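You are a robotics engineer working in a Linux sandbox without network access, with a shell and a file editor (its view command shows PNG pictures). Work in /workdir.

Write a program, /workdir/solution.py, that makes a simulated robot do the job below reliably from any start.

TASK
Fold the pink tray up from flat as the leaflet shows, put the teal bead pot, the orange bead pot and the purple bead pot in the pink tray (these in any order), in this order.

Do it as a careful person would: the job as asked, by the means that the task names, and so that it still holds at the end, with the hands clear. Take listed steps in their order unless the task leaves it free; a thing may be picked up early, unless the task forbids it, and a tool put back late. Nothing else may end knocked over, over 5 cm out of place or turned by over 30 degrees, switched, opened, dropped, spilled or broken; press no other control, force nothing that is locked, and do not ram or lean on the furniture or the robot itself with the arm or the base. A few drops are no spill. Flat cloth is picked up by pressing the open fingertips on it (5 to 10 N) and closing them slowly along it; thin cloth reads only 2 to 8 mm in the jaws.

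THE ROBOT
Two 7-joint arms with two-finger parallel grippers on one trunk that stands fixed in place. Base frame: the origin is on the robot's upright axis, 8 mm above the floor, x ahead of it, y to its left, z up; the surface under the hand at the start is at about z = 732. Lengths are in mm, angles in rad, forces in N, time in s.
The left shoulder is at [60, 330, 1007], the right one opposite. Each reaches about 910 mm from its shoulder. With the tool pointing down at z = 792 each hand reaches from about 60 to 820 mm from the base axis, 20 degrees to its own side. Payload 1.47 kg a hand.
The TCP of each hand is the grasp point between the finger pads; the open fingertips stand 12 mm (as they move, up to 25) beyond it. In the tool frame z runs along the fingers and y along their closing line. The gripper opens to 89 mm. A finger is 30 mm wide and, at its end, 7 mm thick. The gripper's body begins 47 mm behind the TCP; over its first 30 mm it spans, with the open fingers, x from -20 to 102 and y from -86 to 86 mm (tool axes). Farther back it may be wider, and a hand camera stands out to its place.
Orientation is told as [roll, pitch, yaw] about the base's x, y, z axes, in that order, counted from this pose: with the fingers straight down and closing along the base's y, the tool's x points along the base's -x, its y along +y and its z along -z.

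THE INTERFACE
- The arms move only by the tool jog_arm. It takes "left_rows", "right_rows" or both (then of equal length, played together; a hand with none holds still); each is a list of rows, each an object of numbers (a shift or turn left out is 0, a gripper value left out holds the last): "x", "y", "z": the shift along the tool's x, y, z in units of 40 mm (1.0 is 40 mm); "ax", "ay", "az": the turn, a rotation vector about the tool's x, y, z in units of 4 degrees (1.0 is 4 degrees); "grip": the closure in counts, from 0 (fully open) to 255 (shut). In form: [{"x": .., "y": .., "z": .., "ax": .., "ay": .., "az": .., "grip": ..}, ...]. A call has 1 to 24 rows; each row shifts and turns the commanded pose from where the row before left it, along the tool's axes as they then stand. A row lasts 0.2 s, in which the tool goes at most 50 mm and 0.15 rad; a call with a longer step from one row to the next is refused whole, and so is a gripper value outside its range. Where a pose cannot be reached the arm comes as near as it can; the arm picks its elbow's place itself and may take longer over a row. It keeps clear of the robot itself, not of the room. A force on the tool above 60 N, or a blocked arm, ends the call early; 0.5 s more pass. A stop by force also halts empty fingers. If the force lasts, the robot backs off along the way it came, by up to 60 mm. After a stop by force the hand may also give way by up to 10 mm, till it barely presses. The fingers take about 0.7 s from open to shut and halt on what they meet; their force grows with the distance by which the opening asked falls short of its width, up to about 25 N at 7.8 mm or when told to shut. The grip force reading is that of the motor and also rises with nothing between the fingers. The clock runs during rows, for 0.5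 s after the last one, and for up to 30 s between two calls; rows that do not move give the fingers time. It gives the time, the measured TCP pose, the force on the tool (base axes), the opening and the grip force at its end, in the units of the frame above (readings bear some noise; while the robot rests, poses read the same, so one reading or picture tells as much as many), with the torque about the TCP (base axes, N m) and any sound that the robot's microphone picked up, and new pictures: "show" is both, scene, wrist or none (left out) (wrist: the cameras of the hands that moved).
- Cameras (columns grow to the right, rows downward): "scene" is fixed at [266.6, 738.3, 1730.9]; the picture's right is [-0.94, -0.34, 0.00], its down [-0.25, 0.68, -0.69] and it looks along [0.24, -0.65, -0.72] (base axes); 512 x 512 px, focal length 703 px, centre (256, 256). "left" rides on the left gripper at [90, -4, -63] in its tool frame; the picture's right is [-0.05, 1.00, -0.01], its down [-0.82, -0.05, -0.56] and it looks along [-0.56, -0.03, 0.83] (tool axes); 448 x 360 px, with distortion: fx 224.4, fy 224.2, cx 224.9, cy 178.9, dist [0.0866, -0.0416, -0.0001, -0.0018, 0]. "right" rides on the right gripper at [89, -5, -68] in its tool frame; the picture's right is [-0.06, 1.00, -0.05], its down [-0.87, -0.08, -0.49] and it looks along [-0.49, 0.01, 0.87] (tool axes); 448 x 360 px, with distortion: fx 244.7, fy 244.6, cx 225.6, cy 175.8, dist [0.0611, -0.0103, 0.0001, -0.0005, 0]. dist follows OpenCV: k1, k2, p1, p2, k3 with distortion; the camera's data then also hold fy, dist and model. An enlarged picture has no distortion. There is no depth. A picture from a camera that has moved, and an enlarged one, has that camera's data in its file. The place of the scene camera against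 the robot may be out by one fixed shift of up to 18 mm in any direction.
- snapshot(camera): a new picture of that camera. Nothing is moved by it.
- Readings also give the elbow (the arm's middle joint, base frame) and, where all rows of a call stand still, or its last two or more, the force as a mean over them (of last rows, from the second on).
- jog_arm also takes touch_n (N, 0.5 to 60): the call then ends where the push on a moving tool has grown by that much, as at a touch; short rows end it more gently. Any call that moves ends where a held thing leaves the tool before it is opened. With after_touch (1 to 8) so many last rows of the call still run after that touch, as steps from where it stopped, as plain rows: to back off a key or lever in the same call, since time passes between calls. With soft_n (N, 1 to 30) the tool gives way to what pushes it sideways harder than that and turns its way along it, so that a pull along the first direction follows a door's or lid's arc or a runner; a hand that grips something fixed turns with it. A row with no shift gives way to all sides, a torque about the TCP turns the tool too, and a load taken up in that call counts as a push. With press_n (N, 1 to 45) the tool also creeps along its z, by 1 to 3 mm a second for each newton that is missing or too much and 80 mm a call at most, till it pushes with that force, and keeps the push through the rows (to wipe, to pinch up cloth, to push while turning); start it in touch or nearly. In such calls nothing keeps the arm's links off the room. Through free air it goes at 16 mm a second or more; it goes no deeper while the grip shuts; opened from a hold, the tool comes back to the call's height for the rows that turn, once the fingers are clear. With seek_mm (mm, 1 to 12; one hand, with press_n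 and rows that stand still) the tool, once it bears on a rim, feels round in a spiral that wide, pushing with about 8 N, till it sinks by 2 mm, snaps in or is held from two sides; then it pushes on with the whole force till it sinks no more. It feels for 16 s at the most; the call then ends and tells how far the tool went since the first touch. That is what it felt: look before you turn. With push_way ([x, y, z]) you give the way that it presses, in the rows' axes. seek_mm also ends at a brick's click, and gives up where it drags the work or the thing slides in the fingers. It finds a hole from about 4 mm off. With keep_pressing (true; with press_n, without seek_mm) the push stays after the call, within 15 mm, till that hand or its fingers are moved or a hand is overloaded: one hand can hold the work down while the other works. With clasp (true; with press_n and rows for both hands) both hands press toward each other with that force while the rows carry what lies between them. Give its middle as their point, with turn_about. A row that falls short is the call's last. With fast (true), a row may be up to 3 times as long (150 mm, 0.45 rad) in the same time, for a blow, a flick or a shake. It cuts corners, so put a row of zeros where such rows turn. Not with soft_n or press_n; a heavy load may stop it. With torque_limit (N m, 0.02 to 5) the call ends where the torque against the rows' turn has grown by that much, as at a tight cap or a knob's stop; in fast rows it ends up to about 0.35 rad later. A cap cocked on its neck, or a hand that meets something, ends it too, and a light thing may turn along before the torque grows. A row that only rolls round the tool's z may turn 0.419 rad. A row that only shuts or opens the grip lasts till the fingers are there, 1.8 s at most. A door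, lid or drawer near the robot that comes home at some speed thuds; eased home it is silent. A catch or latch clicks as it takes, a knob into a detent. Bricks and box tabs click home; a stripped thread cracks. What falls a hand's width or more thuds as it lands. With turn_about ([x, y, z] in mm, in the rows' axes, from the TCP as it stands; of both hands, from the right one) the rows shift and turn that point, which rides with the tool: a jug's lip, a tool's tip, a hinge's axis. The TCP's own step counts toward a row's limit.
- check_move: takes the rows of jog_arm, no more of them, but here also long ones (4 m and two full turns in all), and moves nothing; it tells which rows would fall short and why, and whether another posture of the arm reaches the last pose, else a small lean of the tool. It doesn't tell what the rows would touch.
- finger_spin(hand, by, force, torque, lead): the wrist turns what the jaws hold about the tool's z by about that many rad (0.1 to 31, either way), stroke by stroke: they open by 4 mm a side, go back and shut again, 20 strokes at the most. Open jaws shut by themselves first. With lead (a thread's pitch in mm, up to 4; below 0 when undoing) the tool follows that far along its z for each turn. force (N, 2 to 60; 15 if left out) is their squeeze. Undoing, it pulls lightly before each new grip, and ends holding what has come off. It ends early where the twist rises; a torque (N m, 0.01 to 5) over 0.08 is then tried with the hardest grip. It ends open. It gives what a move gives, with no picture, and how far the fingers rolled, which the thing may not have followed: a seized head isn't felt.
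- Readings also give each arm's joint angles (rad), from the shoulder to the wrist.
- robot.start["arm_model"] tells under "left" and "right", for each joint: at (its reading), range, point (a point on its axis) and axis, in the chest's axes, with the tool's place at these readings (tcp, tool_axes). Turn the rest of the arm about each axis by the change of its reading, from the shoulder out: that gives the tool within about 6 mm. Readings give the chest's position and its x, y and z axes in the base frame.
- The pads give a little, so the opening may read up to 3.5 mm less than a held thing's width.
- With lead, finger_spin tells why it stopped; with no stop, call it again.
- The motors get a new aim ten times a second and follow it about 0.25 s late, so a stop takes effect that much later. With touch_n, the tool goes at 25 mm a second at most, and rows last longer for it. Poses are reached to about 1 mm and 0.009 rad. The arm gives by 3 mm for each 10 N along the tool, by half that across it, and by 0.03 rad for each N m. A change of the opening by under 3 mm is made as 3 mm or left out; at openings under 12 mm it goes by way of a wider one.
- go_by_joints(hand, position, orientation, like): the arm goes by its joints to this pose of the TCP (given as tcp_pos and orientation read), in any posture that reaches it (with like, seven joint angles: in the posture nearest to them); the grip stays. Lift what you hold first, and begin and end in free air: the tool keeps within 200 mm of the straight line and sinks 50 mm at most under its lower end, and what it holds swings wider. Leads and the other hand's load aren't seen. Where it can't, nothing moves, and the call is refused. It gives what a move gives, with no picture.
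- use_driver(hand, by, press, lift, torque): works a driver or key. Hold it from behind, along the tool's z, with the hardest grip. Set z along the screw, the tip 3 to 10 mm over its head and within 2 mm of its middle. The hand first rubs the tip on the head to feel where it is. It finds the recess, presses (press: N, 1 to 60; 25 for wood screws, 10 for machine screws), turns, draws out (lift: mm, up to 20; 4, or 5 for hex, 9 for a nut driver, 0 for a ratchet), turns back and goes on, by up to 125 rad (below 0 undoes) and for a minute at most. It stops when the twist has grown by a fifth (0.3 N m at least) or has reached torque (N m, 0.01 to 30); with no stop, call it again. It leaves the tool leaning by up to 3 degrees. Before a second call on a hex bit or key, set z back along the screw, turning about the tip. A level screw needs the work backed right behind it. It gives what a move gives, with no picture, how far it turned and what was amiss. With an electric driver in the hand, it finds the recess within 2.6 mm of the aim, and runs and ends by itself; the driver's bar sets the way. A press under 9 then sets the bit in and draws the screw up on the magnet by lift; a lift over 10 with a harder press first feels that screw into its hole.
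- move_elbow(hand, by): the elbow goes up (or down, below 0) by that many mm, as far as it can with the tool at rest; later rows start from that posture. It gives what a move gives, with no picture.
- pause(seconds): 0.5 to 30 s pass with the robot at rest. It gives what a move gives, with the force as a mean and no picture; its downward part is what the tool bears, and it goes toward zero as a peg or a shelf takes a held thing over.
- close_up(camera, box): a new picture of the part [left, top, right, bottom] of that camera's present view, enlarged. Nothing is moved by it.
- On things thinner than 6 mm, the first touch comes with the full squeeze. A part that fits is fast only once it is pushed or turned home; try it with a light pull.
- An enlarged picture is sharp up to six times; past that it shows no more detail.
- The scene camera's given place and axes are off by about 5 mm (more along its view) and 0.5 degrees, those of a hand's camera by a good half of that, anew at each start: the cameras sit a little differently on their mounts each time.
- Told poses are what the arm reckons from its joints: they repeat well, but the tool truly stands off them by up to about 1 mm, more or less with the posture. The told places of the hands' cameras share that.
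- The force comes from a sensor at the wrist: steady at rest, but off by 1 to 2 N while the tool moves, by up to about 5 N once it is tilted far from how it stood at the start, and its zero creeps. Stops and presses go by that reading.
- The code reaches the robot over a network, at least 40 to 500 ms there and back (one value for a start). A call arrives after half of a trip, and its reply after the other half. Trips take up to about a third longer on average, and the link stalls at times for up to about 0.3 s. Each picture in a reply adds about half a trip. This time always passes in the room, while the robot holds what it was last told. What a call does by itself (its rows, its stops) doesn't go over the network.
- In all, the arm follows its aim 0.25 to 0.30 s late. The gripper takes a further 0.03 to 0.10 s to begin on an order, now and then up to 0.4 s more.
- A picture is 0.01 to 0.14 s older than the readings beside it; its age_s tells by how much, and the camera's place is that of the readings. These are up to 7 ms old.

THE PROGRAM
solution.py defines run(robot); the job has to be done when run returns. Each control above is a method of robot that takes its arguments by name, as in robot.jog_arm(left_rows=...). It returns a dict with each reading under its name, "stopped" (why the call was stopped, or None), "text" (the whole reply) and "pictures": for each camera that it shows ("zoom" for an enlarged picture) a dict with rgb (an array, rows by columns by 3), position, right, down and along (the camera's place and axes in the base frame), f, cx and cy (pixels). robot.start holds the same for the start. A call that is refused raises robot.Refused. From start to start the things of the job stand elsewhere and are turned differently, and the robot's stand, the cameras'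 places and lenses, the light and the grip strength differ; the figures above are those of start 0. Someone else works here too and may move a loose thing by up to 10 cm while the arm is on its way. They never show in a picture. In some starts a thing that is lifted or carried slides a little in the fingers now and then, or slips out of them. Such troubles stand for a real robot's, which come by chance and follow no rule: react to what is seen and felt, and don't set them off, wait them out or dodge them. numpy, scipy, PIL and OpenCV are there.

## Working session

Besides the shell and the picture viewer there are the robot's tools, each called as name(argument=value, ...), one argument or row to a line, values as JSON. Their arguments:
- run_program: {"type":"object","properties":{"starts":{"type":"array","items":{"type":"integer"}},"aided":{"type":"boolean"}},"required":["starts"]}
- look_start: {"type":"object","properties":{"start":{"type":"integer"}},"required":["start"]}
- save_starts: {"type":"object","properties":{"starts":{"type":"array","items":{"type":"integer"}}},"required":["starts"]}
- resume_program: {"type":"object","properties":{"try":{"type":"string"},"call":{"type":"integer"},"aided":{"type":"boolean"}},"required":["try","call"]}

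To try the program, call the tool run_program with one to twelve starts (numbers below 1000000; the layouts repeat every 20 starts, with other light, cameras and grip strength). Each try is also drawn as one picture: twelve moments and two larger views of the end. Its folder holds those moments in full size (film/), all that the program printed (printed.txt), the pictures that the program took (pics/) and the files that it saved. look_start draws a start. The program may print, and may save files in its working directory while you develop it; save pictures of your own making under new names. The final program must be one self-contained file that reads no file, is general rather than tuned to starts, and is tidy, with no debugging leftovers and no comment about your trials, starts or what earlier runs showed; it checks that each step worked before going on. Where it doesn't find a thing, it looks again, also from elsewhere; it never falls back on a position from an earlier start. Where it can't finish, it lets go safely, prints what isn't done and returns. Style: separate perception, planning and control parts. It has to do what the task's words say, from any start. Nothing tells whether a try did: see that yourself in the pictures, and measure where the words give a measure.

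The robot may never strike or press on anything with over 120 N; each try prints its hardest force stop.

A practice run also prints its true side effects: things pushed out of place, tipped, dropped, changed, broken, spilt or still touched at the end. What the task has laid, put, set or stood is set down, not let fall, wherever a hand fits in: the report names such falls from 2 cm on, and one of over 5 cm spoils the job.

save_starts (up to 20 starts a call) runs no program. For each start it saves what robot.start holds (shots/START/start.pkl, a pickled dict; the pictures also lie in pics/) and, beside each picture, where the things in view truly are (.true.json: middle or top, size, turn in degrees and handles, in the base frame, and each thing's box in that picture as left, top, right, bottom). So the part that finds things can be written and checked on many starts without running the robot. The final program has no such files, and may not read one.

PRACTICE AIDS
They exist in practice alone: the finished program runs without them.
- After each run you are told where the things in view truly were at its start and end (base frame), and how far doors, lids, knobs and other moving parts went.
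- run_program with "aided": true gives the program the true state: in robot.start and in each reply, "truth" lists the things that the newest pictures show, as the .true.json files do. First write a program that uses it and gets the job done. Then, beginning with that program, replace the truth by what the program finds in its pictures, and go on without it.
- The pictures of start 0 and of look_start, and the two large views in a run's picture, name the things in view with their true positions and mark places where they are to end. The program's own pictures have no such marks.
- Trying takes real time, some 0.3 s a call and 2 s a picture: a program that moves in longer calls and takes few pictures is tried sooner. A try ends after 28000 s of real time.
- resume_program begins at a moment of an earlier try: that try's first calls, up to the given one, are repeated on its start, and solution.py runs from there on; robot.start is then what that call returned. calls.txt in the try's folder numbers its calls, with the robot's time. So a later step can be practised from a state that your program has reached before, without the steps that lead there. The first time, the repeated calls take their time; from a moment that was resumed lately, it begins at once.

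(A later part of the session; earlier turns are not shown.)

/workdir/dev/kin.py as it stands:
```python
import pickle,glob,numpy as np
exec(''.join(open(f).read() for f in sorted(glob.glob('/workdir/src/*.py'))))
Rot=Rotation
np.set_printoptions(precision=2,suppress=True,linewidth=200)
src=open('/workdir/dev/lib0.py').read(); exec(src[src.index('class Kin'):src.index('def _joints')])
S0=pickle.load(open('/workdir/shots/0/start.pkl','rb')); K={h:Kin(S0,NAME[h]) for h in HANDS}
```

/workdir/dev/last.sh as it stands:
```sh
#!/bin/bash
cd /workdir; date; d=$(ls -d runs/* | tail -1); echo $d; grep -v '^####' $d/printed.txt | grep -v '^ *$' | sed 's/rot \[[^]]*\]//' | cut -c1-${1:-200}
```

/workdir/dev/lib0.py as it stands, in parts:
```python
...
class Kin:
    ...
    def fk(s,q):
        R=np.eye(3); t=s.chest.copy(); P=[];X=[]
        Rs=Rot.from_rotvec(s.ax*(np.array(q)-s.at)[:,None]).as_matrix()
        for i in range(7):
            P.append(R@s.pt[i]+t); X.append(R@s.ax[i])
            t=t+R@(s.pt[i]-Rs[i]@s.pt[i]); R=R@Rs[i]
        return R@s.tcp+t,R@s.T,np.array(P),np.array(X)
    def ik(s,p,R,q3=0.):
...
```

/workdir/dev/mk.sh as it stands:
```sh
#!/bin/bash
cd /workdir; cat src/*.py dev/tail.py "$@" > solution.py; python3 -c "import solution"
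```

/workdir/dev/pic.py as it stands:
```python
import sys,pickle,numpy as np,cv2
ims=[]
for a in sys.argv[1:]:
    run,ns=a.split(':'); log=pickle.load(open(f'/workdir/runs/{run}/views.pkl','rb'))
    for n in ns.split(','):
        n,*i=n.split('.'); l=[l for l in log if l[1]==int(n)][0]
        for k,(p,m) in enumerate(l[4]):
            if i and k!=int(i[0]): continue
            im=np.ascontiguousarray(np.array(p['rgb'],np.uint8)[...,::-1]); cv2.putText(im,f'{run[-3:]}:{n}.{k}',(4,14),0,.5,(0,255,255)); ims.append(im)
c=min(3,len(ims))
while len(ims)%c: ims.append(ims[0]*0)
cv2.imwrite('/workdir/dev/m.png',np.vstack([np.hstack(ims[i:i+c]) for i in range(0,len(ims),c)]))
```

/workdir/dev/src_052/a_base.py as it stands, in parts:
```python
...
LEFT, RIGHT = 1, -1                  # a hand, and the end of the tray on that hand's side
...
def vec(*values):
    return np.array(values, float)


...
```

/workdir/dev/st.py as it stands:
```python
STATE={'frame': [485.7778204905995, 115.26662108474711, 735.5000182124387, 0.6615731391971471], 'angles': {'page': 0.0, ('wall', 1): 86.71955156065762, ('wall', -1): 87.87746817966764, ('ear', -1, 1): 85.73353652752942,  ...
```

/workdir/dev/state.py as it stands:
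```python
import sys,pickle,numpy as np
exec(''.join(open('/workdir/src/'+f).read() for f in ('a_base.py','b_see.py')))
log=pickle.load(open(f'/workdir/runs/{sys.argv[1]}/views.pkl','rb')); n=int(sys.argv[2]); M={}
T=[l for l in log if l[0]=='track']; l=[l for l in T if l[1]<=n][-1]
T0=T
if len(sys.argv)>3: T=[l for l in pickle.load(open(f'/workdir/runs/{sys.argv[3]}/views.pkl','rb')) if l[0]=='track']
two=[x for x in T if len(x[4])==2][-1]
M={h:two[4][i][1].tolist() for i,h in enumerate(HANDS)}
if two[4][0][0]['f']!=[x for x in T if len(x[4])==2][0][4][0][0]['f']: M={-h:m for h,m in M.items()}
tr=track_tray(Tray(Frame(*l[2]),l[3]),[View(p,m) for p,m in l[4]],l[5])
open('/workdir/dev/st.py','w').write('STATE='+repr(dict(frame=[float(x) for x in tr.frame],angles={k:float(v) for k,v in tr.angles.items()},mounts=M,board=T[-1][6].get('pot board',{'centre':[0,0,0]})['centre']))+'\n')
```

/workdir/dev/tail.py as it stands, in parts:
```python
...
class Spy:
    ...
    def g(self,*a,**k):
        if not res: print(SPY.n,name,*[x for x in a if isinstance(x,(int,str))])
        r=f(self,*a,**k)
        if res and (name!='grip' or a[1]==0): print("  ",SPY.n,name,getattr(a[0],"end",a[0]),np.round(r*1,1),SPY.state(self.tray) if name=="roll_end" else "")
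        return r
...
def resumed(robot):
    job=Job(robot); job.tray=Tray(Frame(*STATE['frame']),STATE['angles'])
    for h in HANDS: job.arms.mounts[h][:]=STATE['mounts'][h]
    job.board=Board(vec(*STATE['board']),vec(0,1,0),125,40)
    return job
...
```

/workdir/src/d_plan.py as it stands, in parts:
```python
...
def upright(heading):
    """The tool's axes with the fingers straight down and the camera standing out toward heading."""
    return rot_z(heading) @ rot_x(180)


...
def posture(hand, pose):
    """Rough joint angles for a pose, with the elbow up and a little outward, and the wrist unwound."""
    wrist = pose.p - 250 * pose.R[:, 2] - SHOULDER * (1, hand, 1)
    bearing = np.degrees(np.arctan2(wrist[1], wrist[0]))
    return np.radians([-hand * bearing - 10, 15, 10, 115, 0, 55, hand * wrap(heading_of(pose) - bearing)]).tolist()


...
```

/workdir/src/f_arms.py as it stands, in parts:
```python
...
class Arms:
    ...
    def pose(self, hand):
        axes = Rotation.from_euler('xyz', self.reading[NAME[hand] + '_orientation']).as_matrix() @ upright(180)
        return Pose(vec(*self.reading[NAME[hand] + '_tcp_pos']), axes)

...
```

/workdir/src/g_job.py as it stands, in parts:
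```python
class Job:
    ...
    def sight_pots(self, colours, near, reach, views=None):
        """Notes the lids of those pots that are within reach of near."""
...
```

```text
truly, parts that move: pink tray front wall turns from 90 (shut) to 0 (open) degrees: -0 at the start, -0 to -0 on the way, -0 at the end; pink tray left outer wall turns from 90 (shut) to 0 (open) degrees: 0 at the start, 0 to 0 on the way, 0 at the end; pink tray left front ear turns from 90 (shut) to 0 (open) degrees: -0 at the start, -0 to -0 on the way, -0 at the end; pink tray back wall turns from 90 (shut) to 0 (open) degrees: -0 at the start, -0 to -0 on the way, -0 at the end; pink tray left wall top turns from 90 (shut) to 0 (open) degrees: -0 at the start, -0 to -0 on the way, -0 at the end; pink tray left back ear turns from 90 (shut) to 0 (open) degrees: 0 at the start, 0 to 0 on the way, 0 at the end; pink tray left inner wall turns from 90 (shut) to 0 (open) degrees: -0 at the start, -0 to -0 on the way, -0 at the end; pink tray right outer wall turns from 90 (shut) to 0 (open) degrees: 0 at the start, 0 to 0 on the way, 0 at the end

start 138: the program ran to its end; ended at 629 s after 388 calls; force stops 0; side effects: none; picture: runs/066_start138/film.png
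truly, at the start (base frame, mm): pink tray middle [473.0, 53.0, 737.0], turned 112.0 degrees; bead pot middle [297.0, -184.0, 764.0], turned -74.0 degrees; pink tray inside top [469.0, 51.0, 738.0], turned 112.0 degrees; bead pot middle [390.0, -173.0, 764.0], turned 0.0 degrees; bead pot middle [468.0, -189.0, 764.0], turned 10.0 degrees; pink tray right outer wall middle [427.0, 163.0, 737.0], turned to 0.0 degrees (shut 90.0, open 0.0); pink tray right wall top middle [418.0, 186.0, 737.0], turned to -0.0 degrees (shut 90.0, open 0.0); pot board middle [390.0, -179.0, 741.0], turned -93.0 degrees; pink tray right front ear middle [501.0, 193.0, 737.0], turned to -0.0 degrees (shut 90.0, open 0.0); pink tray right back ear middle [353.0, 132.0, 737.0], turned to -0.0 degrees (shut 90.0, open 0.0); pink tray front wall middle [548.0, 84.0, 737.0], turned to -0.0 degrees (shut 90.0, open 0.0); pink tray back wall middle [397.0, 22.0, 737.0], turned to -0.0 degrees (shut 90.0, open 0.0); pink tray right inner wall middle [408.0, 209.0, 737.0], turned to -0.0 degrees (shut 90.0, open 0.0); gift tray leaflet middle [703.0, 184.0, 868.0], turned -89.0 degrees; pink tray left outer wall middle [518.0, -57.0, 737.0], turned to 0.0 degrees (shut 90.0, open 0.0); pink tray left back ear middle [444.0, -88.0, 737.0], turned to 0.0 degrees (shut 90.0, open 0.0)
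truly, at the end (base frame, mm): pink tray middle [420.0, 103.0, 737.0], turned 92.0 degrees; bead pot middle [424.0, 100.0, 755.0], turned -79.0 degrees; pink tray inside top [416.0, 102.0, 738.0], turned 92.0 degrees; bead pot middle [417.0, 157.0, 755.0], turned -28.0 degrees; bead pot middle [422.0, 49.0, 755.0], turned 11.0 degrees; pink tray left wall top middle [424.0, 9.0, 783.0], turned to 89.3 degrees (shut 90.0, open 0.0); pink tray right wall top middle [416.0, 196.0, 783.0], turned to 88.6 degrees (shut 90.0, open 0.0); pink tray left outer wall middle [424.0, 7.0, 760.0], turned to 89.4 degrees (shut 90.0, open 0.0); pink tray right outer wall middle [416.0, 198.0, 760.0], turned to 89.4 degrees (shut 90.0, open 0.0); pink tray left inner wall middle [424.0, 11.0, 760.0], turned to 91.2 degrees (shut 90.0, open 0.0); pink tray right inner wall middle [416.0, 193.0, 760.0], turned to 90.5 degrees (shut 90.0, open 0.0); pink tray left back ear middle [390.0, 8.0, 758.0], turned to 89.5 degrees (shut 90.0, open 0.0); pink tray right back ear middle [382.0, 195.0, 758.0], turned to 89.5 degrees (shut 90.0, open 0.0); pink tray left front ear middle [457.0, 10.0, 758.0], turned to 89.5 degrees (shut 90.0, open 0.0); pink tray right front ear middle [449.0, 197.0, 758.0], turned to 89.5 degrees (shut 90.0, open 0.0); pink tray back wall middle [361.0, 100.0, 760.0], turned to 89.2 degrees (shut 90.0, open 0.0)
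truly, parts that move: pink tray right outer wall turns from 90 (shut) to 0 (open) degrees: 0 at the start, 0 to 90.5 on the way, 89.4 at the end; pink tray right wall top turns from 90 (shut) to 0 (open) degrees: -0 at the start, -0.1 to 101 on the way, 88.6 at the end; pink tray right front ear turns from 90 (shut) to 0 (open) degrees: -0 at the start, -0.2 to 120 on the way, 89.5 at the end; pink tray right back ear turns from 90 (shut) to 0 (open) degrees: -0 at the start, -0 to 119.1 on the way, 89.5 at the end; pink tray front wall turns from 90 (shut) to 0 (open) degrees: -0 at the start, -0 to 136.3 on the way, 89.2 at the end; pink tray back wall turns from 90 (shut) to 0 (open) degrees: -0 at the start, -0 to 135.5 on the way, 89.2 at the end; pink tray right inner wall turns from 90 (shut) to 0 (open) degrees: -0 at the start, -0 to 106.6 on the way, 90.5 at the end; pink tray left outer wall turns from 90 (shut) to 0 (open) degrees: 0 at the start, 0 to 90.5 on the way, 89.4 at the end

start 139: the program ran to its end; ended at 593 s after 359 calls; force stops 0; side effects: pot purple was dropped, not set down; bead pot was let fall 6 cm into its place; picture: runs/066_start139/film.png
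truly, at the start (base frame, mm): pink tray middle [566.0, 123.0, 748.0], turned -67.0 degrees; bead pot middle [467.0, -221.0, 779.0], turned -77.0 degrees; pink tray inside top [570.0, 125.0, 749.0], turned -67.0 degrees; bead pot middle [468.0, -125.0, 779.0], turned 110.0 degrees; bead pot middle [465.0, -52.0, 779.0], turned -130.0 degrees; pink tray left front ear middle [446.0, 202.0, 748.0], turned to -0.0 degrees (shut 90.0, open 0.0); pink tray front wall middle [491.0, 92.0, 748.0], turned to -0.0 degrees (shut 90.0, open 0.0); bottle of distilled water middle [453.0, -412.0, 843.0], turned 151.0 degrees; pink tray left outer wall middle [520.0, 233.0, 748.0], turned to 0.0 degrees (shut 90.0, open 0.0); pink tray left wall top middle [510.0, 256.0, 748.0], turned to -0.0 degrees (shut 90.0, open 0.0); pink tray left inner wall middle [501.0, 279.0, 748.0], turned to -0.0 degrees (shut 90.0, open 0.0); pot board middle [467.0, -139.0, 754.0], turned 5.0 degrees; spray bottle middle [601.0, -382.0, 882.0], turned -170.0 degrees; pink tray left back ear middle [594.0, 264.0, 748.0], turned to 0.0 degrees (shut 90.0, open 0.0); pink tray right front ear middle [539.0, -17.0, 748.0], turned to -0.0 degrees (shut 90.0, open 0.0); pink tray back wall middle [641.0, 155.0, 748.0], turned to -0.0 degrees (shut 90.0, open 0.0)
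truly, at the end (base frame, mm): pink tray middle [471.0, 212.0, 748.0], turned -86.0 degrees; bead pot middle [476.0, 158.0, 768.0], turned -74.0 degrees; pink tray inside top [475.0, 212.0, 749.0], turned -86.0 degrees; bead pot middle [471.0, 213.0, 768.0], turned 114.0 degrees; bead pot middle [458.0, 264.0, 768.0], turned -123.0 degrees; pink tray left wall top middle [465.0, 305.0, 794.0], turned to 88.5 degrees (shut 90.0, open 0.0); pink tray right wall top middle [477.0, 118.0, 794.0], turned to 88.4 degrees (shut 90.0, open 0.0); pink tray left outer wall middle [465.0, 308.0, 771.0], turned to 89.4 degrees (shut 90.0, open 0.0); pink tray left inner wall middle [465.0, 302.0, 772.0], turned to 90.6 degrees (shut 90.0, open 0.0); pink tray right outer wall middle [477.0, 116.0, 771.0], turned to 89.4 degrees (shut 90.0, open 0.0); pink tray right inner wall middle [477.0, 120.0, 772.0], turned to 92.1 degrees (shut 90.0, open 0.0); pink tray left back ear middle [499.0, 307.0, 770.0], turned to 89.5 degrees (shut 90.0, open 0.0); pink tray left front ear middle [432.0, 303.0, 770.0], turned to 89.5 degrees (shut 90.0, open 0.0); pink tray right front ear middle [444.0, 116.0, 770.0], turned to 89.5 degrees (shut 90.0, open 0.0); pink tray right back ear middle [511.0, 120.0, 770.0], turned to 89.5 degrees (shut 90.0, open 0.0); pink tray back wall middle [530.0, 216.0, 771.0], turned to 89.2 degrees (shut 90.0, open 0.0)
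truly, parts that move: pink tray left front ear turns from 90 (shut) to 0 (open) degrees: -0 at the start, -0.1 to 119 on the way, 89.5 at the end; pink tray front wall turns from 90 (shut) to 0 (open) degrees: -0 at the start, -0 to 135.3 on the way, 89.2 at the end; pink tray left outer wall turns from 90 (shut) to 0 (open) degrees: 0 at the start, 0 to 90.6 on the way, 89.4 at the end; pink tray left wall top turns from 90 (shut) to 0 (open) degrees: -0 at the start, -0 to 99.1 on the way, 88.5 at the end; pink tray left inner wall turns from 90 (shut) to 0 (open) degrees: -0 at the start, -0 to 97.2 on the way, 90.6 at the end; pink tray left back ear turns from 90 (shut) to 0 (open) degrees: 0 at the start, -0.3 to 119.6 on the way, 89.5 at the end; pink tray right front ear turns from 90 (shut) to 0 (open) degrees: -0 at the start, -0.1 to 118.1 on the way, 89.5 at the end; pink tray back wall turns from 90 (shut) to 0 (open) degrees: -0 at the start, -0 to 136.2 on the way, 89.2 at the end

start 147: the program ran to its end; ended at 759 s after 359 calls; force stops 0; side effects: none; picture: runs/066_start147/film.png
truly, at the start (base frame, mm): pink tray middle [585.0, 98.0, 736.0], turned -87.0 degrees; bead pot middle [564.0, -162.0, 766.0], turned 33.0 degrees; pink tray inside top [589.0, 99.0, 737.0], turned -87.0 degrees; bead pot middle [589.0, -242.0, 766.0], turned 52.0 degrees; bead pot middle [583.0, -318.0, 766.0], turned 117.0 degrees; pink tray front wall middle [504.0, 94.0, 736.0], turned to -0.0 degrees (shut 90.0, open 0.0); pink tray left front ear middle [499.0, 213.0, 736.0], turned to -0.0 degrees (shut 90.0, open 0.0); pink tray right front ear middle [512.0, -24.0, 736.0], turned to -0.0 degrees (shut 90.0, open 0.0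); pot board middle [583.0, -239.0, 742.0], turned -171.0 degrees; pink tray left outer wall middle [579.0, 217.0, 736.0], turned to 0.0 degrees (shut 90.0, open 0.0); bottle of distilled water middle [474.0, -459.0, 831.0], turned -75.0 degrees; pink tray left wall top middle [578.0, 243.0, 736.0], turned to -0.0 degrees (shut 90.0, open 0.0); pink tray left inner wall middle [576.0, 267.0, 736.0], turned to -0.0 degrees (shut 90.0, open 0.0); pink tray right outer wall middle [592.0, -20.0, 736.0], turned to 0.0 degrees (shut 90.0, open 0.0); pink tray right wall top middle [593.0, -46.0, 736.0], turned to -0.0 degrees (shut 90.0, open 0.0); pink tray back wall middle [667.0, 103.0, 736.0], turned to -0.0 degrees (shut 90.0, open 0.0)
truly, at the end (base frame, mm): pink tray middle [492.0, 115.0, 736.0], turned -88.0 degrees; bead pot middle [490.0, 166.0, 756.0], turned 35.0 degrees; pink tray inside top [496.0, 115.0, 737.0], turned -88.0 degrees; bead pot middle [491.0, 115.0, 756.0], turned 53.0 degrees; bead pot middle [495.0, 60.0, 756.0], turned 118.0 degrees; pink tray left wall top middle [489.0, 209.0, 782.0], turned to 88.7 degrees (shut 90.0, open 0.0); pink tray right wall top middle [495.0, 22.0, 782.0], turned to 88.7 degrees (shut 90.0, open 0.0); pink tray left outer wall middle [489.0, 211.0, 760.0], turned to 89.4 degrees (shut 90.0, open 0.0); pink tray right outer wall middle [495.0, 19.0, 760.0], turned to 89.4 degrees (shut 90.0, open 0.0); pink tray left inner wall middle [489.0, 206.0, 760.0], turned to 90.4 degrees (shut 90.0, open 0.0); pink tray right inner wall middle [495.0, 24.0, 760.0], turned to 91.9 degrees (shut 90.0, open 0.0); pink tray left back ear middle [523.0, 210.0, 758.0], turned to 89.5 degrees (shut 90.0, open 0.0); pink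 tray left front ear middle [456.0, 208.0, 758.0], turned to 89.5 degrees (shut 90.0, open 0.0); pink tray right back ear middle [528.0, 23.0, 758.0], turned to 89.5 degrees (shut 90.0, open 0.0); pink tray right front ear middle [461.0, 21.0, 758.0], turned to 89.5 degrees (shut 90.0, open 0.0); pink tray back wall middle [551.0, 117.0, 759.0], turned to 89.2 degrees (shut 90.0, open 0.0)
truly, parts that move: pink tray front wall turns from 90 (shut) to 0 (open) degrees: -0 at the start, -0 to 135.9 on the way, 89.2 at the end; pink tray left front ear turns from 90 (shut) to 0 (open) degrees: -0 at the start, -0.2 to 118.2 on the way, 89.5 at the end; pink tray right front ear turns from 90 (shut) to 0 (open) degrees: -0 at the start, -0.3 to 117.6 on the way, 89.5 at the end; pink tray left outer wall turns from 90 (shut) to 0 (open) degrees: 0 at the start, 0 to 90.6 on the way, 89.4 at the end; pink tray left wall top turns from 90 (shut) to 0 (open) degrees: -0 at the start, -0 to 103.3 on the way, 88.7 at the end; pink tray left inner wall turns from 90 (shut) to 0 (open) degrees: -0 at the start, -0 to 106.9 on the way, 90.4 at the end; pink tray right outer wall turns from 90 (shut) to 0 (open) degrees: 0 at the start, 0 to 90.5 on the way, 89.4 at the end; pink tray right wall top turns from 90 (shut) to 0 (open) degrees: -0 at the start, -0 to 99.5 on the way, 88.7 at the end

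start 152: the program ran to its end; ended at 703 s after 384 calls; force stops 0; side effects: none; picture: runs/066_start152/film.png
truly, at the start (base frame, mm): pink tray middle [491.0, 143.0, 746.0], turned 107.0 degrees; bead pot middle [507.0, -328.0, 775.0], turned 82.0 degrees; pink tray inside top [488.0, 142.0, 747.0], turned 107.0 degrees; bead pot middle [525.0, -257.0, 775.0], turned -15.0 degrees; bead pot middle [548.0, -159.0, 775.0], turned 175.0 degrees; pot board middle [520.0, -250.0, 751.0], turned -13.0 degrees; pink tray back wall middle [413.0, 120.0, 746.0], turned to -0.0 degrees (shut 90.0, open 0.0); pink tray left back ear middle [448.0, 6.0, 746.0], turned to 0.0 degrees (shut 90.0, open 0.0); pink tray left outer wall middle [525.0, 29.0, 746.0], turned to 0.0 degrees (shut 90.0, open 0.0); pink tray left wall top middle [532.0, 5.0, 746.0], turned to -0.0 degrees (shut 90.0, open 0.0); pink tray front wall middle [570.0, 166.0, 746.0], turned to -0.0 degrees (shut 90.0, open 0.0); pink tray left inner wall middle [540.0, -19.0, 746.0], turned to -0.0 degrees (shut 90.0, open 0.0); pink tray left front ear middle [602.0, 52.0, 746.0], turned to -0.0 degrees (shut 90.0, open 0.0); pink tray right back ear middle [381.0, 234.0, 746.0], turned to -0.0 degrees (shut 90.0, open 0.0); pink tray right outer wall middle [457.0, 257.0, 746.0], turned to 0.0 degrees (shut 90.0, open 0.0); wire jig plate middle [776.0, -297.0, 753.0], turned -46.0 degrees
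truly, at the end (base frame, mm): pink tray middle [463.0, 114.0, 746.0], turned 93.0 degrees; bead pot middle [465.0, 60.0, 765.0], turned 99.0 degrees; pink tray inside top [459.0, 114.0, 747.0], turned 93.0 degrees; bead pot middle [464.0, 113.0, 765.0], turned -12.0 degrees; bead pot middle [461.0, 168.0, 765.0], turned 177.0 degrees; pink tray left wall top middle [467.0, 21.0, 792.0], turned to 89.3 degrees (shut 90.0, open 0.0); pink tray right wall top middle [459.0, 208.0, 792.0], turned to 88.7 degrees (shut 90.0, open 0.0); pink tray left outer wall middle [467.0, 18.0, 769.0], turned to 89.4 degrees (shut 90.0, open 0.0); pink tray right outer wall middle [459.0, 210.0, 769.0], turned to 89.4 degrees (shut 90.0, open 0.0); pink tray left inner wall middle [467.0, 23.0, 769.0], turned to 91.2 degrees (shut 90.0, open 0.0); pink tray right inner wall middle [459.0, 205.0, 769.0], turned to 90.4 degrees (shut 90.0, open 0.0); pink tray left back ear middle [434.0, 19.0, 768.0], turned to 89.5 degrees (shut 90.0, open 0.0); pink tray left front ear middle [501.0, 22.0, 768.0], turned to 89.5 degrees (shut 90.0, open 0.0); pink tray right front ear middle [492.0, 209.0, 768.0], turned to 89.5 degrees (shut 90.0, open 0.0); pink tray right back ear middle [425.0, 206.0, 768.0], turned to 89.5 degrees (shut 90.0, open 0.0); pink tray front wall middle [522.0, 117.0, 769.0], turned to 89.2 degrees (shut 90.0, open 0.0)
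truly, parts that move: pink tray back wall turns from 90 (shut) to 0 (open) degrees: -0 at the start, -0 to 135.5 on the way, 89.2 at the end; pink tray left back ear turns from 90 (shut) to 0 (open) degrees: 0 at the start, -0.2 to 119.4 on the way, 89.5 at the end; pink tray left outer wall turns from 90 (shut) to 0 (open) degrees: 0 at the start, 0 to 90.5 on the way, 89.4 at the end; pink tray left wall top turns from 90 (shut) to 0 (open) degrees: -0 at the start, -0 to 99.8 on the way, 89.3 at the end; pink tray front wall turns from 90 (shut) to 0 (open) degrees: -0 at the start, -0 to 136 on the way, 89.2 at the end; pink tray left inner wall turns from 90 (shut) to 0 (open) degrees: -0 at the start, -0 to 106.9 on the way, 91.2 at the end; pink tray left front ear turns from 90 (shut) to 0 (open) degrees: -0 at the start, -0.2 to 119.2 on the way, 89.5 at the end; pink tray right back ear turns from 90 (shut) to 0 (open) degrees: -0 at the start, -0.1 to 118.2 on the way, 89.5 at the end

start 158: the program ran to its end; ended at 700 s after 388 calls; force stops 0; side effects: none; picture: runs/066_start158/film.png
truly, at the start (base frame, mm): pink tray middle [473.0, 53.0, 737.0], turned 112.0 degrees; bead pot middle [297.0, -184.0, 764.0], turned -74.0 degrees; pink tray inside top [469.0, 51.0, 738.0], turned 112.0 degrees; bead pot middle [390.0, -173.0, 764.0], turned 0.0 degrees; bead pot middle [468.0, -189.0, 764.0], turned 10.0 degrees; pink tray right outer wall middle [427.0, 163.0, 737.0], turned to 0.0 degrees (shut 90.0, open 0.0); pink tray right wall top middle [418.0, 186.0, 737.0], turned to -0.0 degrees (shut 90.0, open 0.0); pink tray right front ear middle [501.0, 193.0, 737.0], turned to -0.0 degrees (shut 90.0, open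 0.0); pink tray right back ear middle [353.0, 132.0, 737.0], turned to -0.0 degrees (shut 90.0, open 0.0); pink tray front wall middle [548.0, 84.0, 737.0], turned to -0.0 degrees (shut 90.0, open 0.0); pink tray back wall middle [397.0, 22.0, 737.0], turned to -0.0 degrees (shut 90.0, open 0.0); pink tray right inner wall middle [408.0, 209.0, 737.0], turned to -0.0 degrees (shut 90.0, open 0.0); gift tray leaflet middle [703.0, 184.0, 868.0], turned -89.0 degrees; pink tray left outer wall middle [518.0, -57.0, 737.0], turned to 0.0 degrees (shut 90.0, open 0.0); pink tray left front ear middle [592.0, -27.0, 737.0], turned to -0.0 degrees (shut 90.0, open 0.0); pink tray left back ear middle [444.0, -88.0, 737.0], turned to 0.0 degrees (shut 90.0, open 0.0)
truly, at the end (base frame, mm): pink tray middle [424.0, 104.0, 737.0], turned 91.0 degrees; bead pot middle [426.0, 104.0, 755.0], turned -73.0 degrees; pink tray inside top [420.0, 104.0, 738.0], turned 91.0 degrees; bead pot middle [422.0, 158.0, 755.0], turned -26.0 degrees; bead pot middle [425.0, 50.0, 755.0], turned 10.0 degrees; pink tray left wall top middle [426.0, 10.0, 783.0], turned to 89.8 degrees (shut 90.0, open 0.0); pink tray right wall top middle [422.0, 198.0, 783.0], turned to 88.8 degrees (shut 90.0, open 0.0); pink tray left outer wall middle [426.0, 8.0, 760.0], turned to 89.4 degrees (shut 90.0, open 0.0); pink tray right outer wall middle [422.0, 200.0, 760.0], turned to 89.4 degrees (shut 90.0, open 0.0); pink tray left inner wall middle [426.0, 12.0, 760.0], turned to 90.7 degrees (shut 90.0, open 0.0); pink tray right inner wall middle [422.0, 195.0, 760.0], turned to 90.3 degrees (shut 90.0, open 0.0); pink tray right front ear middle [456.0, 198.0, 758.0], turned to 89.5 degrees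 (shut 90.0, open 0.0); pink tray left back ear middle [392.0, 10.0, 758.0], turned to 89.5 degrees (shut 90.0, open 0.0); pink tray left front ear middle [459.0, 11.0, 758.0], turned to 89.5 degrees (shut 90.0, open 0.0); pink tray right back ear middle [389.0, 197.0, 758.0], turned to 89.5 degrees (shut 90.0, open 0.0); pink tray back wall middle [365.0, 103.0, 760.0], turned to 89.3 degrees (shut 90.0, open 0.0)
truly, parts that move: pink tray right outer wall turns from 90 (shut) to 0 (open) degrees: 0 at the start, 0 to 90.5 on the way, 89.4 at the end; pink tray right wall top turns from 90 (shut) to 0 (open) degrees: -0 at the start, -0 to 100.9 on the way, 88.8 at the end; pink tray right front ear turns from 90 (shut) to 0 (open) degrees: -0 at the start, -0.2 to 116 on the way, 89.5 at the end; pink tray right back ear turns from 90 (shut) to 0 (open) degrees: -0 at the start, -0 to 117.2 on the way, 89.5 at the end; pink tray front wall turns from 90 (shut) to 0 (open) degrees: -0 at the start, -0 to 136.1 on the way, 89.3 at the end; pink tray back wall turns from 90 (shut) to 0 (open) degrees: -0 at the start, -0 to 135.2 on the way, 89.3 at the end; pink tray right inner wall turns from 90 (shut) to 0 (open) degrees: -0 at the start, -0 to 107 on the way, 90.3 at the end; pink tray left outer wall turns from 90 (shut) to 0 (open) degrees: 0 at the start, 0 to 90.6 on the way, 89.4 at the end

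start 159: the program ran to its end; ended at 539 s after 313 calls; force stops 0; side effects: none; picture: runs/066_start159/film.png
truly, at the start (base frame, mm): pink tray middle [566.0, 123.0, 748.0], turned -67.0 degrees; bead pot middle [467.0, -221.0, 779.0], turned -77.0 degrees; pink tray inside top [570.0, 125.0, 749.0], turned -67.0 degrees; bead pot middle [468.0, -125.0, 779.0], turned 110.0 degrees; bead pot middle [465.0, -52.0, 779.0], turned -130.0 degrees; pot board middle [467.0, -139.0, 754.0], turned 4.0 degrees; pink tray left front ear middle [447.0, 202.0, 748.0], turned to -0.0 degrees (shut 90.0, open 0.0); pink tray front wall middle [491.0, 91.0, 748.0], turned to -0.0 degrees (shut 90.0, open 0.0); pink tray left outer wall middle [520.0, 233.0, 748.0], turned to 0.0 degrees (shut 90.0, open 0.0); pink tray left wall top middle [510.0, 256.0, 748.0], turned to -0.0 degrees (shut 90.0, open 0.0); pink tray left inner wall middle [501.0, 279.0, 748.0], turned to -0.0 degrees (shut 90.0, open 0.0); bottle of distilled water middle [453.0, -412.0, 843.0], turned 151.0 degrees; pink tray right front ear middle [539.0, -17.0, 748.0], turned to -0.0 degrees (shut 90.0, open 0.0); spray bottle middle [601.0, -382.0, 882.0], turned -170.0 degrees; pink tray left back ear middle [594.0, 264.0, 748.0], turned to 0.0 degrees (shut 90.0, open 0.0); pink tray back wall middle [642.0, 155.0, 748.0], turned to -0.0 degrees (shut 90.0, open 0.0)
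truly, at the end (base frame, mm): pink tray middle [474.0, 217.0, 748.0], turned -86.0 degrees; pink tray inside top [478.0, 218.0, 749.0], turned -86.0 degrees; bead pot middle [468.0, -125.0, 779.0], turned 110.0 degrees; bead pot middle [470.0, 260.0, 768.0], turned -126.0 degrees; pink tray left wall top middle [467.0, 311.0, 794.0], turned to 88.6 degrees (shut 90.0, open 0.0); pink tray left outer wall middle [467.0, 313.0, 771.0], turned to 89.4 degrees (shut 90.0, open 0.0); pink tray front wall middle [415.0, 213.0, 771.0], turned to 89.0 degrees (shut 90.0, open 0.0); pink tray back wall middle [533.0, 222.0, 771.0], turned to 89.0 degrees (shut 90.0, open 0.0); pink tray right wall top middle [481.0, 124.0, 794.0], turned to 89.0 degrees (shut 90.0, open 0.0); pink tray right inner wall middle [481.0, 126.0, 772.0], turned to 91.6 degrees (shut 90.0, open 0.0); pink tray right outer wall middle [481.0, 122.0, 771.0], turned to 89.4 degrees (shut 90.0, open 0.0); pink tray right front ear middle [448.0, 121.0, 770.0], turned to 89.5 degrees (shut 90.0, open 0.0); pink tray right back ear middle [515.0, 127.0, 770.0], turned to 89.5 degrees (shut 90.0, open 0.0); gift tray leaflet middle [805.0, 167.0, 880.0], turned -85.0 degrees; pot board middle [467.0, -139.0, 754.0], turned 4.0 degrees; steel bench block middle [779.0, 542.0, 762.0], turned -114.0 degrees
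truly, parts that move: pink tray left front ear turns from 90 (shut) to 0 (open) degrees: -0 at the start, -0.2 to 119.4 on the way, 89.5 at the end; pink tray front wall turns from 90 (shut) to 0 (open) degrees: -0 at the start, -0 to 135.7 on the way, 89 at the end; pink tray left outer wall turns from 90 (shut) to 0 (open) degrees: 0 at the start, 0 to 90.6 on the way, 89.4 at the end; pink tray left wall top turns from 90 (shut) to 0 (open) degrees: -0 at the start, -0 to 101.3 on the way, 88.6 at the end; pink tray left inner wall turns from 90 (shut) to 0 (open) degrees: -0 at the start, -0 to 105.6 on the way, 90.5 at the end; pink tray right front ear turns from 90 (shut) to 0 (open) degrees: -0 at the start, -0.3 to 118.7 on the way, 89.5 at the end; pink tray left back ear turns from 90 (shut) to 0 (open) degrees: 0 at the start, -0.3 to 120.1 on the way, 89.5 at the end; pink tray back wall turns from 90 (shut) to 0 (open) degrees: -0 at the start, -0 to 136.2 on the way, 89 at the end
```

```bash
cd /workdir; cat > dev/sum.sh <<'E'
#!/bin/bash
cd /workdir; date; r=${1:-$(ls runs | tail -1 | cut -c1-3)}
for d in runs/${r}_*; do echo "== ${d#runs/} $(grep -E 'STOP|SOUND|Stopped|FAILED|NONE|None|is folded' $d/printed.txt | sed 's/stopped in //; s/; the comm.*//; s/the held thing left the tool/LEFT/; s/heard: //; s/SOUND //; s/^ *//; s/The tray is folded.*/OK/; s/click, click/cc/' | cut -c1-70 | tr '\n' '|') pg$(grep -c turn_page $d/printed.txt) tw$(grep -c take_wall $d/printed.txt) ro$(grep -c roll_end $d/printed.txt) pk$(grep -c pick_pot $d/printed.txt)"; done
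E
chmod +x dev/sum.sh; dev/sum.sh
```

```text
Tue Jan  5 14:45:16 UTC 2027
== 066_start128 246 cc|273 cc|OK| pg1 tw5 ro2 pk3
== 066_start129 245 cc|272 cc|OK| pg1 tw5 ro2 pk3
== 066_start132 245 cc|272 cc|OK| pg1 tw5 ro2 pk3
== 066_start133 246 cc|273 cc|OK| pg1 tw5 ro2 pk3
== 066_start134 246 cc|273 cc|OK| pg1 tw5 ro2 pk3
== 066_start137 Stopped: the tray does not stay in one place. Not done: find the flat | pg0 tw0 ro0 pk0
== 066_start138 276 cc|303 cc|STOP 349 stopped (right hand): the arm was blocked|OK| pg1 tw5 ro2 pk3
== 066_start139 248 cc|275 cc|OK| pg1 tw5 ro2 pk3
== 066_start147 247 cc|274 cc|OK| pg1 tw5 ro2 pk3
== 066_start152 246 cc|273 cc|STOP 346 row 7 (right hand): LEFT|OK| pg1 tw5 ro2 pk4
== 066_start158 276 cc|303 cc|STOP 349 stopped (right hand): the arm was blocked|OK| pg1 tw5 ro2 pk3
== 066_start159 248 cc|275 cc|Stopped: the right hand fell short of its goal. Not done: put the pots| pg1 tw5 ro2 pk1
```

```bash
cd /workdir; p(){ echo "== $1"; grep -v '^ *$' runs/066_start$1/printed.txt | sed -n "$2" | sed 's/ e[fn][LR][0-9].*//' | cut -c1-150; }; p 137 '1,$p'; p 139 '/pick_pot/,+7p' | head -9; p 159 '/pick_pot/,$p'; p 138 '/^33[0-9] pick_pot/,+9p'; tail -12 runs/066_start159/calls.txt | tr '\n' ';'; echo; sed -n 305,318p runs/066_start139/calls.txt | tr '\n' ';'; echo;  sed -n 342,356p runs/066_start138/calls.txt | tr '\n' ';'; python3 dev/pic.py 066_start137:$(grep ' see ' runs/066_start137/printed.txt | awk '{print $1}' | head -3 | paste -sd,)
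```

```text
== 137
   11 see [455.1 107.6 -25. ] 0.94  | err[2.1 4.6 2. ] 
   13 see [452.9  95.5 -24.7] 0.96  | err[-0.1 -7.5  2.3] 
   15 see [455.2 107.5 -25.1] 0.94  | err[2.2 4.5 1.9] 
   17 see [453.3  96.  -24.8] 0.95  | err[ 0.3 -7.   2.2] 
Stopped: the tray does not stay in one place. Not done: find the flat tray; fold up the long walls; fold in the left ears; fold in the right ears; rai
== 139
295 pick_pot purple
   303 lid purple [465.7 -58.9 796.6] [-0.3 -0.9 -0.4]
   305 lid purple [465.9 -58.4 796.6] [-0.1 -0.4 -0.4]
   307 grip -1 39.6 
307 set_pot_down purple
   310 see [471.3 212.1   3.7] 0.76  | err[-0.7  0.1  0.7]
314 pick_pot orange
   322 lid orange [ 468.5 -126.1  796.7] [ 0.5 -1.1 -0.3]
== 159
295 pick_pot purple
   303 lid purple [466.3 -53.4 798.1] [ 1.3 -0.4  1.1]
   305 lid purple [466.2 -53.5 798.1] [ 1.2 -0.5  1.1]
   307 grip -1 39.6 
307 set_pot_down purple
Stopped: the right hand fell short of its goal. Not done: put the pots in.
== 138
302 517.6 s jog_arm;303 517.7 s snapshot;304 519.2 s jog_arm;305 519.4 s snapshot;306 522.4 s jog_arm;307 523.7 s jog_arm;308 527.7 s jog_arm;309 533.2 s jog_arm;310 535.7 s jog_arm;311 537.0 s jog_arm;312 537.9 s jog_arm;313 538.9 s jog_arm;
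305 504.6 s snapshot;306 507.5 s jog_arm;307 509.2 s jog_arm;308 513.5 s jog_arm;309 513.6 s snapshot;310 513.8 s snapshot;311 516.6 s jog_arm;312 517.8 s jog_arm;313 518.8 s jog_arm;314 519.6 s jog_arm;315 520.6 s jog_arm;316 523.1 s go_by_joints;317 524.4 s jog_arm;318 524.5 s snapshot;
342 561.7 s jog_arm;343 562.5 s jog_arm;344 563.6 s jog_arm;345 565.4 s go_by_joints;346 566.8 s jog_arm;347 566.9 s snapshot;348 567.8 s jog_arm;349 569.9 s go_by_joints;350 570.7 s jog_arm;351 570.8 s snapshot;352 572.3 s jog_arm;353 572.4 s snapshot;354 575.3 s jog_arm;355 576.5 s jog_arm;356 580.4 s jog_arm;
```

View /workdir/dev/m.png

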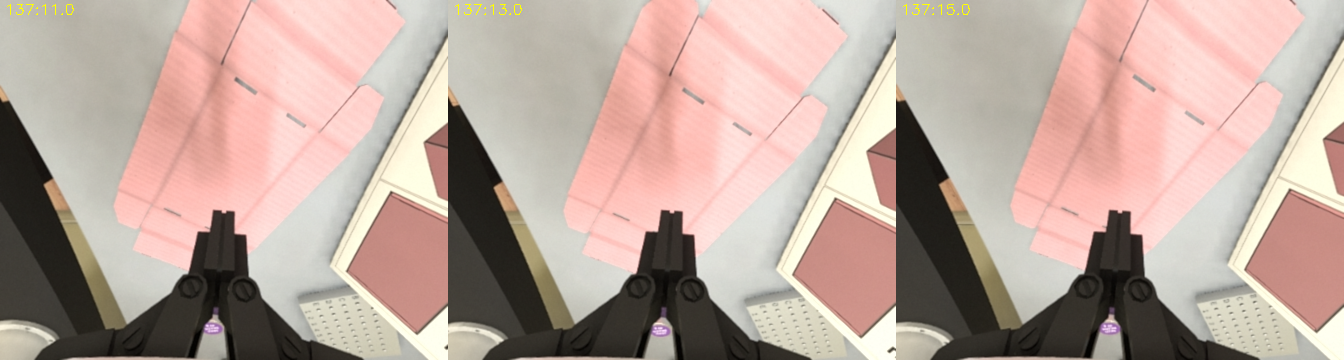

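```bash
cd /workdir; grep -v '^ *$' runs/066_start138/printed.txt | sed -n '/pack_pots/,$p' | grep -v "see" | cut -c1-100 | sed -n 1,22p; python3 dev/state.py 066_start138 343; cat > dev/x10.py <<'E'
def main(robot):
    job=resumed(robot); a=job.arms; sw=a.swing
    def swing(h,g):
        print('from',a.pose(h).p,np.degrees(a.reading['right_joint angles']),'like',np.degrees(posture(h,g)),'to',g.p); sw(h,g)
        print(a.pose(h).p,np.degrees(a.reading['right_joint angles']),a.reading['right_elbow'],a.reading['right_ft_force'],[l for l in a.reading['text'].split('\n') if not re.match(r'(left|right_|chest|time)',l)])
        robot.snapshot(camera='scene')
    a.swing=swing
    job.sight_pots(['teal'],vec(297,-184,781),130)
    print([(np.degrees(j['range'])) for j in robot.start.get('arm_model',{}).get('right',{}).get('joints',[])])
E
dev/mk.sh dev/st.py dev/x10.py
```

```text
312 pack_pots
   323 lid teal [ 297.4 -184.5  782.4] [0.4 0.5 0.4]
   323 lid orange [ 390.2 -174.9  782.7] [0.2 0.1 0.7]
   323 lid purple [ 469.1 -192.   780.9] [ 1.1 -1.  -1.1]
323 pick_pot orange
   331 lid orange [ 390.  -174.   783.2] [0.  1.  1.2]
   333 lid orange [ 389.4 -173.7  783.2] [-0.6  1.3  1.2]
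   335 grip -1 39.2 
335 set_pot_down orange
343 pick_pot teal
  STOP 349 stopped (right hand): the arm was blocked; the commanded pose is now the measured one
   351 lid teal [ 297.2 -184.4  782.2] [0.2 0.6 0.2]
   353 lid teal [ 297.1 -183.2  782.2] [0.1 1.8 0.2]
   355 grip -1 39.6 
355 set_pot_down teal
363 pick_pot purple
   371 lid purple [ 468.5 -190.7  782.6] [0.5 0.3 0.6]
   373 lid purple [ 468.4 -190.2  782.6] [0.4 0.8 0.6]
   375 grip -1 39.2 
375 set_pot_down purple
   388 lid teal [424.8 100.7 772.5] [ 0.8  0.7 -0.5]
   388 lid orange [417.9 156.5 772.8] [ 0.9 -0.5 -0.2]
```

resume_program(
  try="066_start138",
  call=343,
  aided=true,
)

```text
start 138: the program ran to its end; ended at 573 s after 13 calls; force stops 0; side effects: none; picture: runs/067_start138/film.png
truly, at the start (base frame, mm): pink tray middle [473.0, 53.0, 737.0], turned 112.0 degrees; bead pot middle [297.0, -184.0, 764.0], turned -74.0 degrees; pink tray inside top [469.0, 51.0, 738.0], turned 112.0 degrees; bead pot middle [390.0, -173.0, 764.0], turned 0.0 degrees; bead pot middle [468.0, -189.0, 764.0], turned 10.0 degrees; pink tray right outer wall middle [427.0, 163.0, 737.0], turned to 0.0 degrees (shut 90.0, open 0.0); pink tray right wall top middle [418.0, 186.0, 737.0], turned to -0.0 degrees (shut 90.0, open 0.0); pot board middle [390.0, -179.0, 741.0], turned -93.0 degrees; pink tray right front ear middle [501.0, 193.0, 737.0], turned to -0.0 degrees (shut 90.0, open 0.0); pink tray right back ear middle [353.0, 132.0, 737.0], turned to -0.0 degrees (shut 90.0, open 0.0); pink tray front wall middle [548.0, 84.0, 737.0], turned to -0.0 degrees (shut 90.0, open 0.0); pink tray back wall middle [397.0, 22.0, 737.0], turned to -0.0 degrees (shut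 90.0, open 0.0); pink tray right inner wall middle [408.0, 209.0, 737.0], turned to -0.0 degrees (shut 90.0, open 0.0); gift tray leaflet middle [703.0, 184.0, 868.0], turned -89.0 degrees; pink tray left outer wall middle [518.0, -57.0, 737.0], turned to 0.0 degrees (shut 90.0, open 0.0); pink tray left back ear middle [444.0, -88.0, 737.0], turned to 0.0 degrees (shut 90.0, open 0.0)
truly, at the end (base frame, mm): pink tray middle [420.0, 103.0, 737.0], turned 92.0 degrees; bead pot middle [297.0, -185.0, 764.0], turned -74.0 degrees; pink tray inside top [416.0, 102.0, 738.0], turned 92.0 degrees; bead pot middle [417.0, 157.0, 755.0], turned -28.0 degrees; bead pot middle [468.0, -191.0, 764.0], turned 9.0 degrees; pot board middle [390.0, -180.0, 741.0], turned -94.0 degrees; pink tray left wall top middle [424.0, 9.0, 783.0], turned to 89.3 degrees (shut 90.0, open 0.0); pink tray left inner wall middle [424.0, 11.0, 760.0], turned to 91.2 degrees (shut 90.0, open 0.0); pink tray back wall middle [361.0, 100.0, 760.0], turned to 89.1 degrees (shut 90.0, open 0.0); pink tray right wall top middle [416.0, 196.0, 783.0], turned to 88.6 degrees (shut 90.0, open 0.0); pink tray right outer wall middle [416.0, 198.0, 760.0], turned to 89.4 degrees (shut 90.0, open 0.0); pink tray front wall middle [479.0, 105.0, 760.0], turned to 89.1 degrees (shut 90.0, open 0.0); brooch back middle [654.0, 519.0, 772.0], turned -143.0 degrees; steel bench block middle [654.0, 519.0, 750.0], turned -143.0 degrees; wire jig plate middle [676.0, -273.0, 743.0], turned -108.0 degrees; gift tray leaflet middle [719.0, 188.0, 868.0], turned -85.0 degrees
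truly, parts that move: pink tray right outer wall turns from 90 (shut) to 0 (open) degrees: 0 at the start, 0 to 90.5 on the way, 89.4 at the end; pink tray right wall top turns from 90 (shut) to 0 (open) degrees: -0 at the start, -0.1 to 101 on the way, 88.6 at the end; pink tray right front ear turns from 90 (shut) to 0 (open) degrees: -0 at the start, -0.2 to 120 on the way, 89.5 at the end; pink tray right back ear turns from 90 (shut) to 0 (open) degrees: -0 at the start, -0 to 119.1 on the way, 89.5 at the end; pink tray front wall turns from 90 (shut) to 0 (open) degrees: -0 at the start, -0 to 136.3 on the way, 89.1 at the end; pink tray back wall turns from 90 (shut) to 0 (open) degrees: -0 at the start, -0 to 135.5 on the way, 89.1 at the end; pink tray right inner wall turns from 90 (shut) to 0 (open) degrees: -0 at the start, -0 to 106.6 on the way, 90.5 at the end; pink tray left outer wall turns from 90 (shut) to 0 (open) degrees: 0 at the start, 0 to 90.5 on the way, 89.4 at the end
```

```bash
cd /workdir; dev/last.sh 520; sed -n '/class Kin/,/def _joints/p' dev/lib0.py
```

```text
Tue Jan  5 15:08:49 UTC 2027
runs/067_start138
from [416.5 156.8 885.5] [ 49.5  29.8   5.3  90.2  -3.   59.9 -36.8] like [ 38.3  15.   10.  115.    0.   55.  -41.7] to [297.  -64.  916.4]
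[297.  -64.2 916.4] [ 48.3 -18.5   0.1 144.5  -0.2  53.9 -41.8] [30.8, -361.9, 1301.9] [0.0, -0.4, 0.5] []
from [296.6 -64.6 916.3] [ 48.2 -18.5   0.1 144.5  -0.2  54.  -41.3] like [ 21.6  15.   10.  115.    0.   55.  -58.4] to [ 297.  -184.   896.4]
  STOP 7 stopped (right hand): the arm was blocked; the commanded pose is now the measured one
[ 300.7 -154.5  901.6] [ 36.7 -29.5  -0.8 155.6  -0.3  54.4 -53.5] [-19.3, -390.2, 1287.9] [0.0, -0.2, 0.6] ['the right forearm leant on something, up to 47 N', 'stops so far: 1', 'stopped (right hand): the arm was blocked; the commanded pose is now the measured one']
  STOP 9 stopped in row 1 (right hand): the arm was blocked (forearm on something outside); the com
FAILED 9 Failure('a move stopped in row 1 (right hand): the arm was blocked (forearm on something outside); the commanded pose is now the measured one') ['main', 'sight_pots', 'views_round', 'travel', 'travel', 'reach']
[ 398.8  442.2 1008. ] [-0.3 -0.4 -0.   2.3 -0.   1.2  1.3] [ 298.1 -161.6  897.2] [ 0.5 -0.5  0.1  2.7  0.   1.  -1. ]
class Kin:
    def __init__(s,start,h):
        m=start['arm_model'][h]; s.h=h
        s.at=np.array(m['at']); s.rng=np.array(m['range']); s.pt=np.array(m['point']); s.ax=np.array(m['axis']); s.ax/=np.linalg.norm(s.ax,axis=1)[:,None]
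        s.tcp=np.array(m['tcp']); s.T=Rot.from_matrix(np.array(m['tool_axes']).T).as_matrix(); s.chest=np.array(start['chest position'])
        s.sh=s.pt[0]+s.chest
    def fk(s,q):
        R=np.eye(3); t=s.chest.copy(); P=[];X=[]
        Rs=Rot.from_rotvec(s.ax*(np.array(q)-s.at)[:,None]).as_matrix()
        for i in range(7):
            P.append(R@s.pt[i]+t); X.append(R@s.ax[i])
            t=t+R@(s.pt[i]-Rs[i]@s.pt[i]); R=R@Rs[i]
        return R@s.tcp+t,R@s.T,np.array(P),np.array(X)
    def ik(s,p,R,q3=0.):
        az=np.arctan2(*(p-s.sh)[1::-1]); sg=1 if s.h=='right' else -1
        cam=np.arctan2(R[1,0],R[0,0])
        q=np.array([sg*az-q3,0.2,q3,2.1,0,0.9,-sg*((cam-az+np.pi)%(2*np.pi)-np.pi)])
        for it in range(100):
            pp,RR,P,X=s.fk(q)
            e=np.r_[(p-pp)/300,Rot.from_matrix(R@RR.T).as_rotvec()]
            if np.linalg.norm(e)<1e-4: break
            J=np.r_[np.cross(X,pp-P).T/300,X.T]; J[:,2]=0
            dq=J.T@np.linalg.solve(J@J.T+1e-3*np.eye(6),e)
            q+=dq*min(1,0.3/np.abs(dq).max())
        return q,np.linalg.norm(e)
def _joints(s,h,p,R,q3=0.):
```

```bash
cd /workdir; ls runs/067_start138/pics runs/067_start138/film | tr '\n' ' '; python3 - <<'E'
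import cv2,glob,numpy as np
f=sorted(glob.glob('/workdir/runs/067_start138/pics/*scene.png'))[-1]; r=sorted(glob.glob('/workdir/runs/067_start138/pics/*right.png'))[-1]
a=cv2.imread(f); b=cv2.imread(r); b=cv2.resize(b,(637,512))
cv2.imwrite('/workdir/dev/m.png',np.hstack([a,b]))
E
cat > dev/k2.py <<'E'
exec(open('/workdir/dev/kin.py').read())
k=K[RIGHT]; print(np.degrees(k.rng).T)
p,R,P,X=k.fk(np.radians([36.7,-29.5,-0.8,155.6,-0.3,54.4,-53.5])); print(P,p)
for d in (280,320,350,380,420,460):
    print(d,[np.degrees(k.ik(vec(60+d*.85,-330+d*.527,z),upright(90))[0])[[1,3]].round() for z in (770,830,900,1000,1120)])
E
python3 dev/k2.py
```

```text
runs/067_start138/film: 00_0s.png 01_27s.png 02_62s.png 03_86s.png 04_116s.png 05_163s.png 06_203s.png 07_283s.png 08_354s.png 09_441s.png 10_569s.png 11_573s.png  runs/067_start138/pics: 393_scene.json 393_scene.png 395_right.json 395_right.png 398_scene.json 398_scene.png 400_scene.json 400_scene.png 401_left.json 401_left.png 402_right.json 402_right.png [[-175. -116. -175.   -3. -175.  -95. -175.]
 [ 175.  118.  175.  181.  175.  178.  175.]]
[[  59.9  -330.   1006.9 ]
 [  59.9  -330.   1006.9 ]
 [ -55.79 -416.19 1261.92]
 [ -18.73 -389.47 1287.79]
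 [ 241.46 -199.22 1148.62]
 [ 241.46 -199.22 1148.62]
 [ 301.99 -154.6  1050.95]] [ 300.68 -155.03  901.15]
280 [array([-10., 167.]), array([-24., 165.]), array([-34., 159.]), array([-40., 146.]), array([-37., 124.])]
320 [array([ -3., 160.]), array([-15., 158.]), array([-25., 152.]), array([-31., 140.]), array([-29., 119.])]
350 [array([  2., 154.]), array([ -9., 152.]), array([-18., 147.]), array([-24., 135.]), array([-24., 115.])]
380 [array([  7., 148.]), array([ -3., 146.]), array([-12., 141.]), array([-18., 130.]), array([-18., 110.])]
420 [array([ 12., 139.]), array([  3., 138.]), array([ -4., 134.]), array([-11., 123.]), array([-10., 103.])]
460 [array([ 18., 131.]), array([ 10., 129.]), array([  3., 125.]), array([ -3., 115.]), array([-3., 95.])]
```

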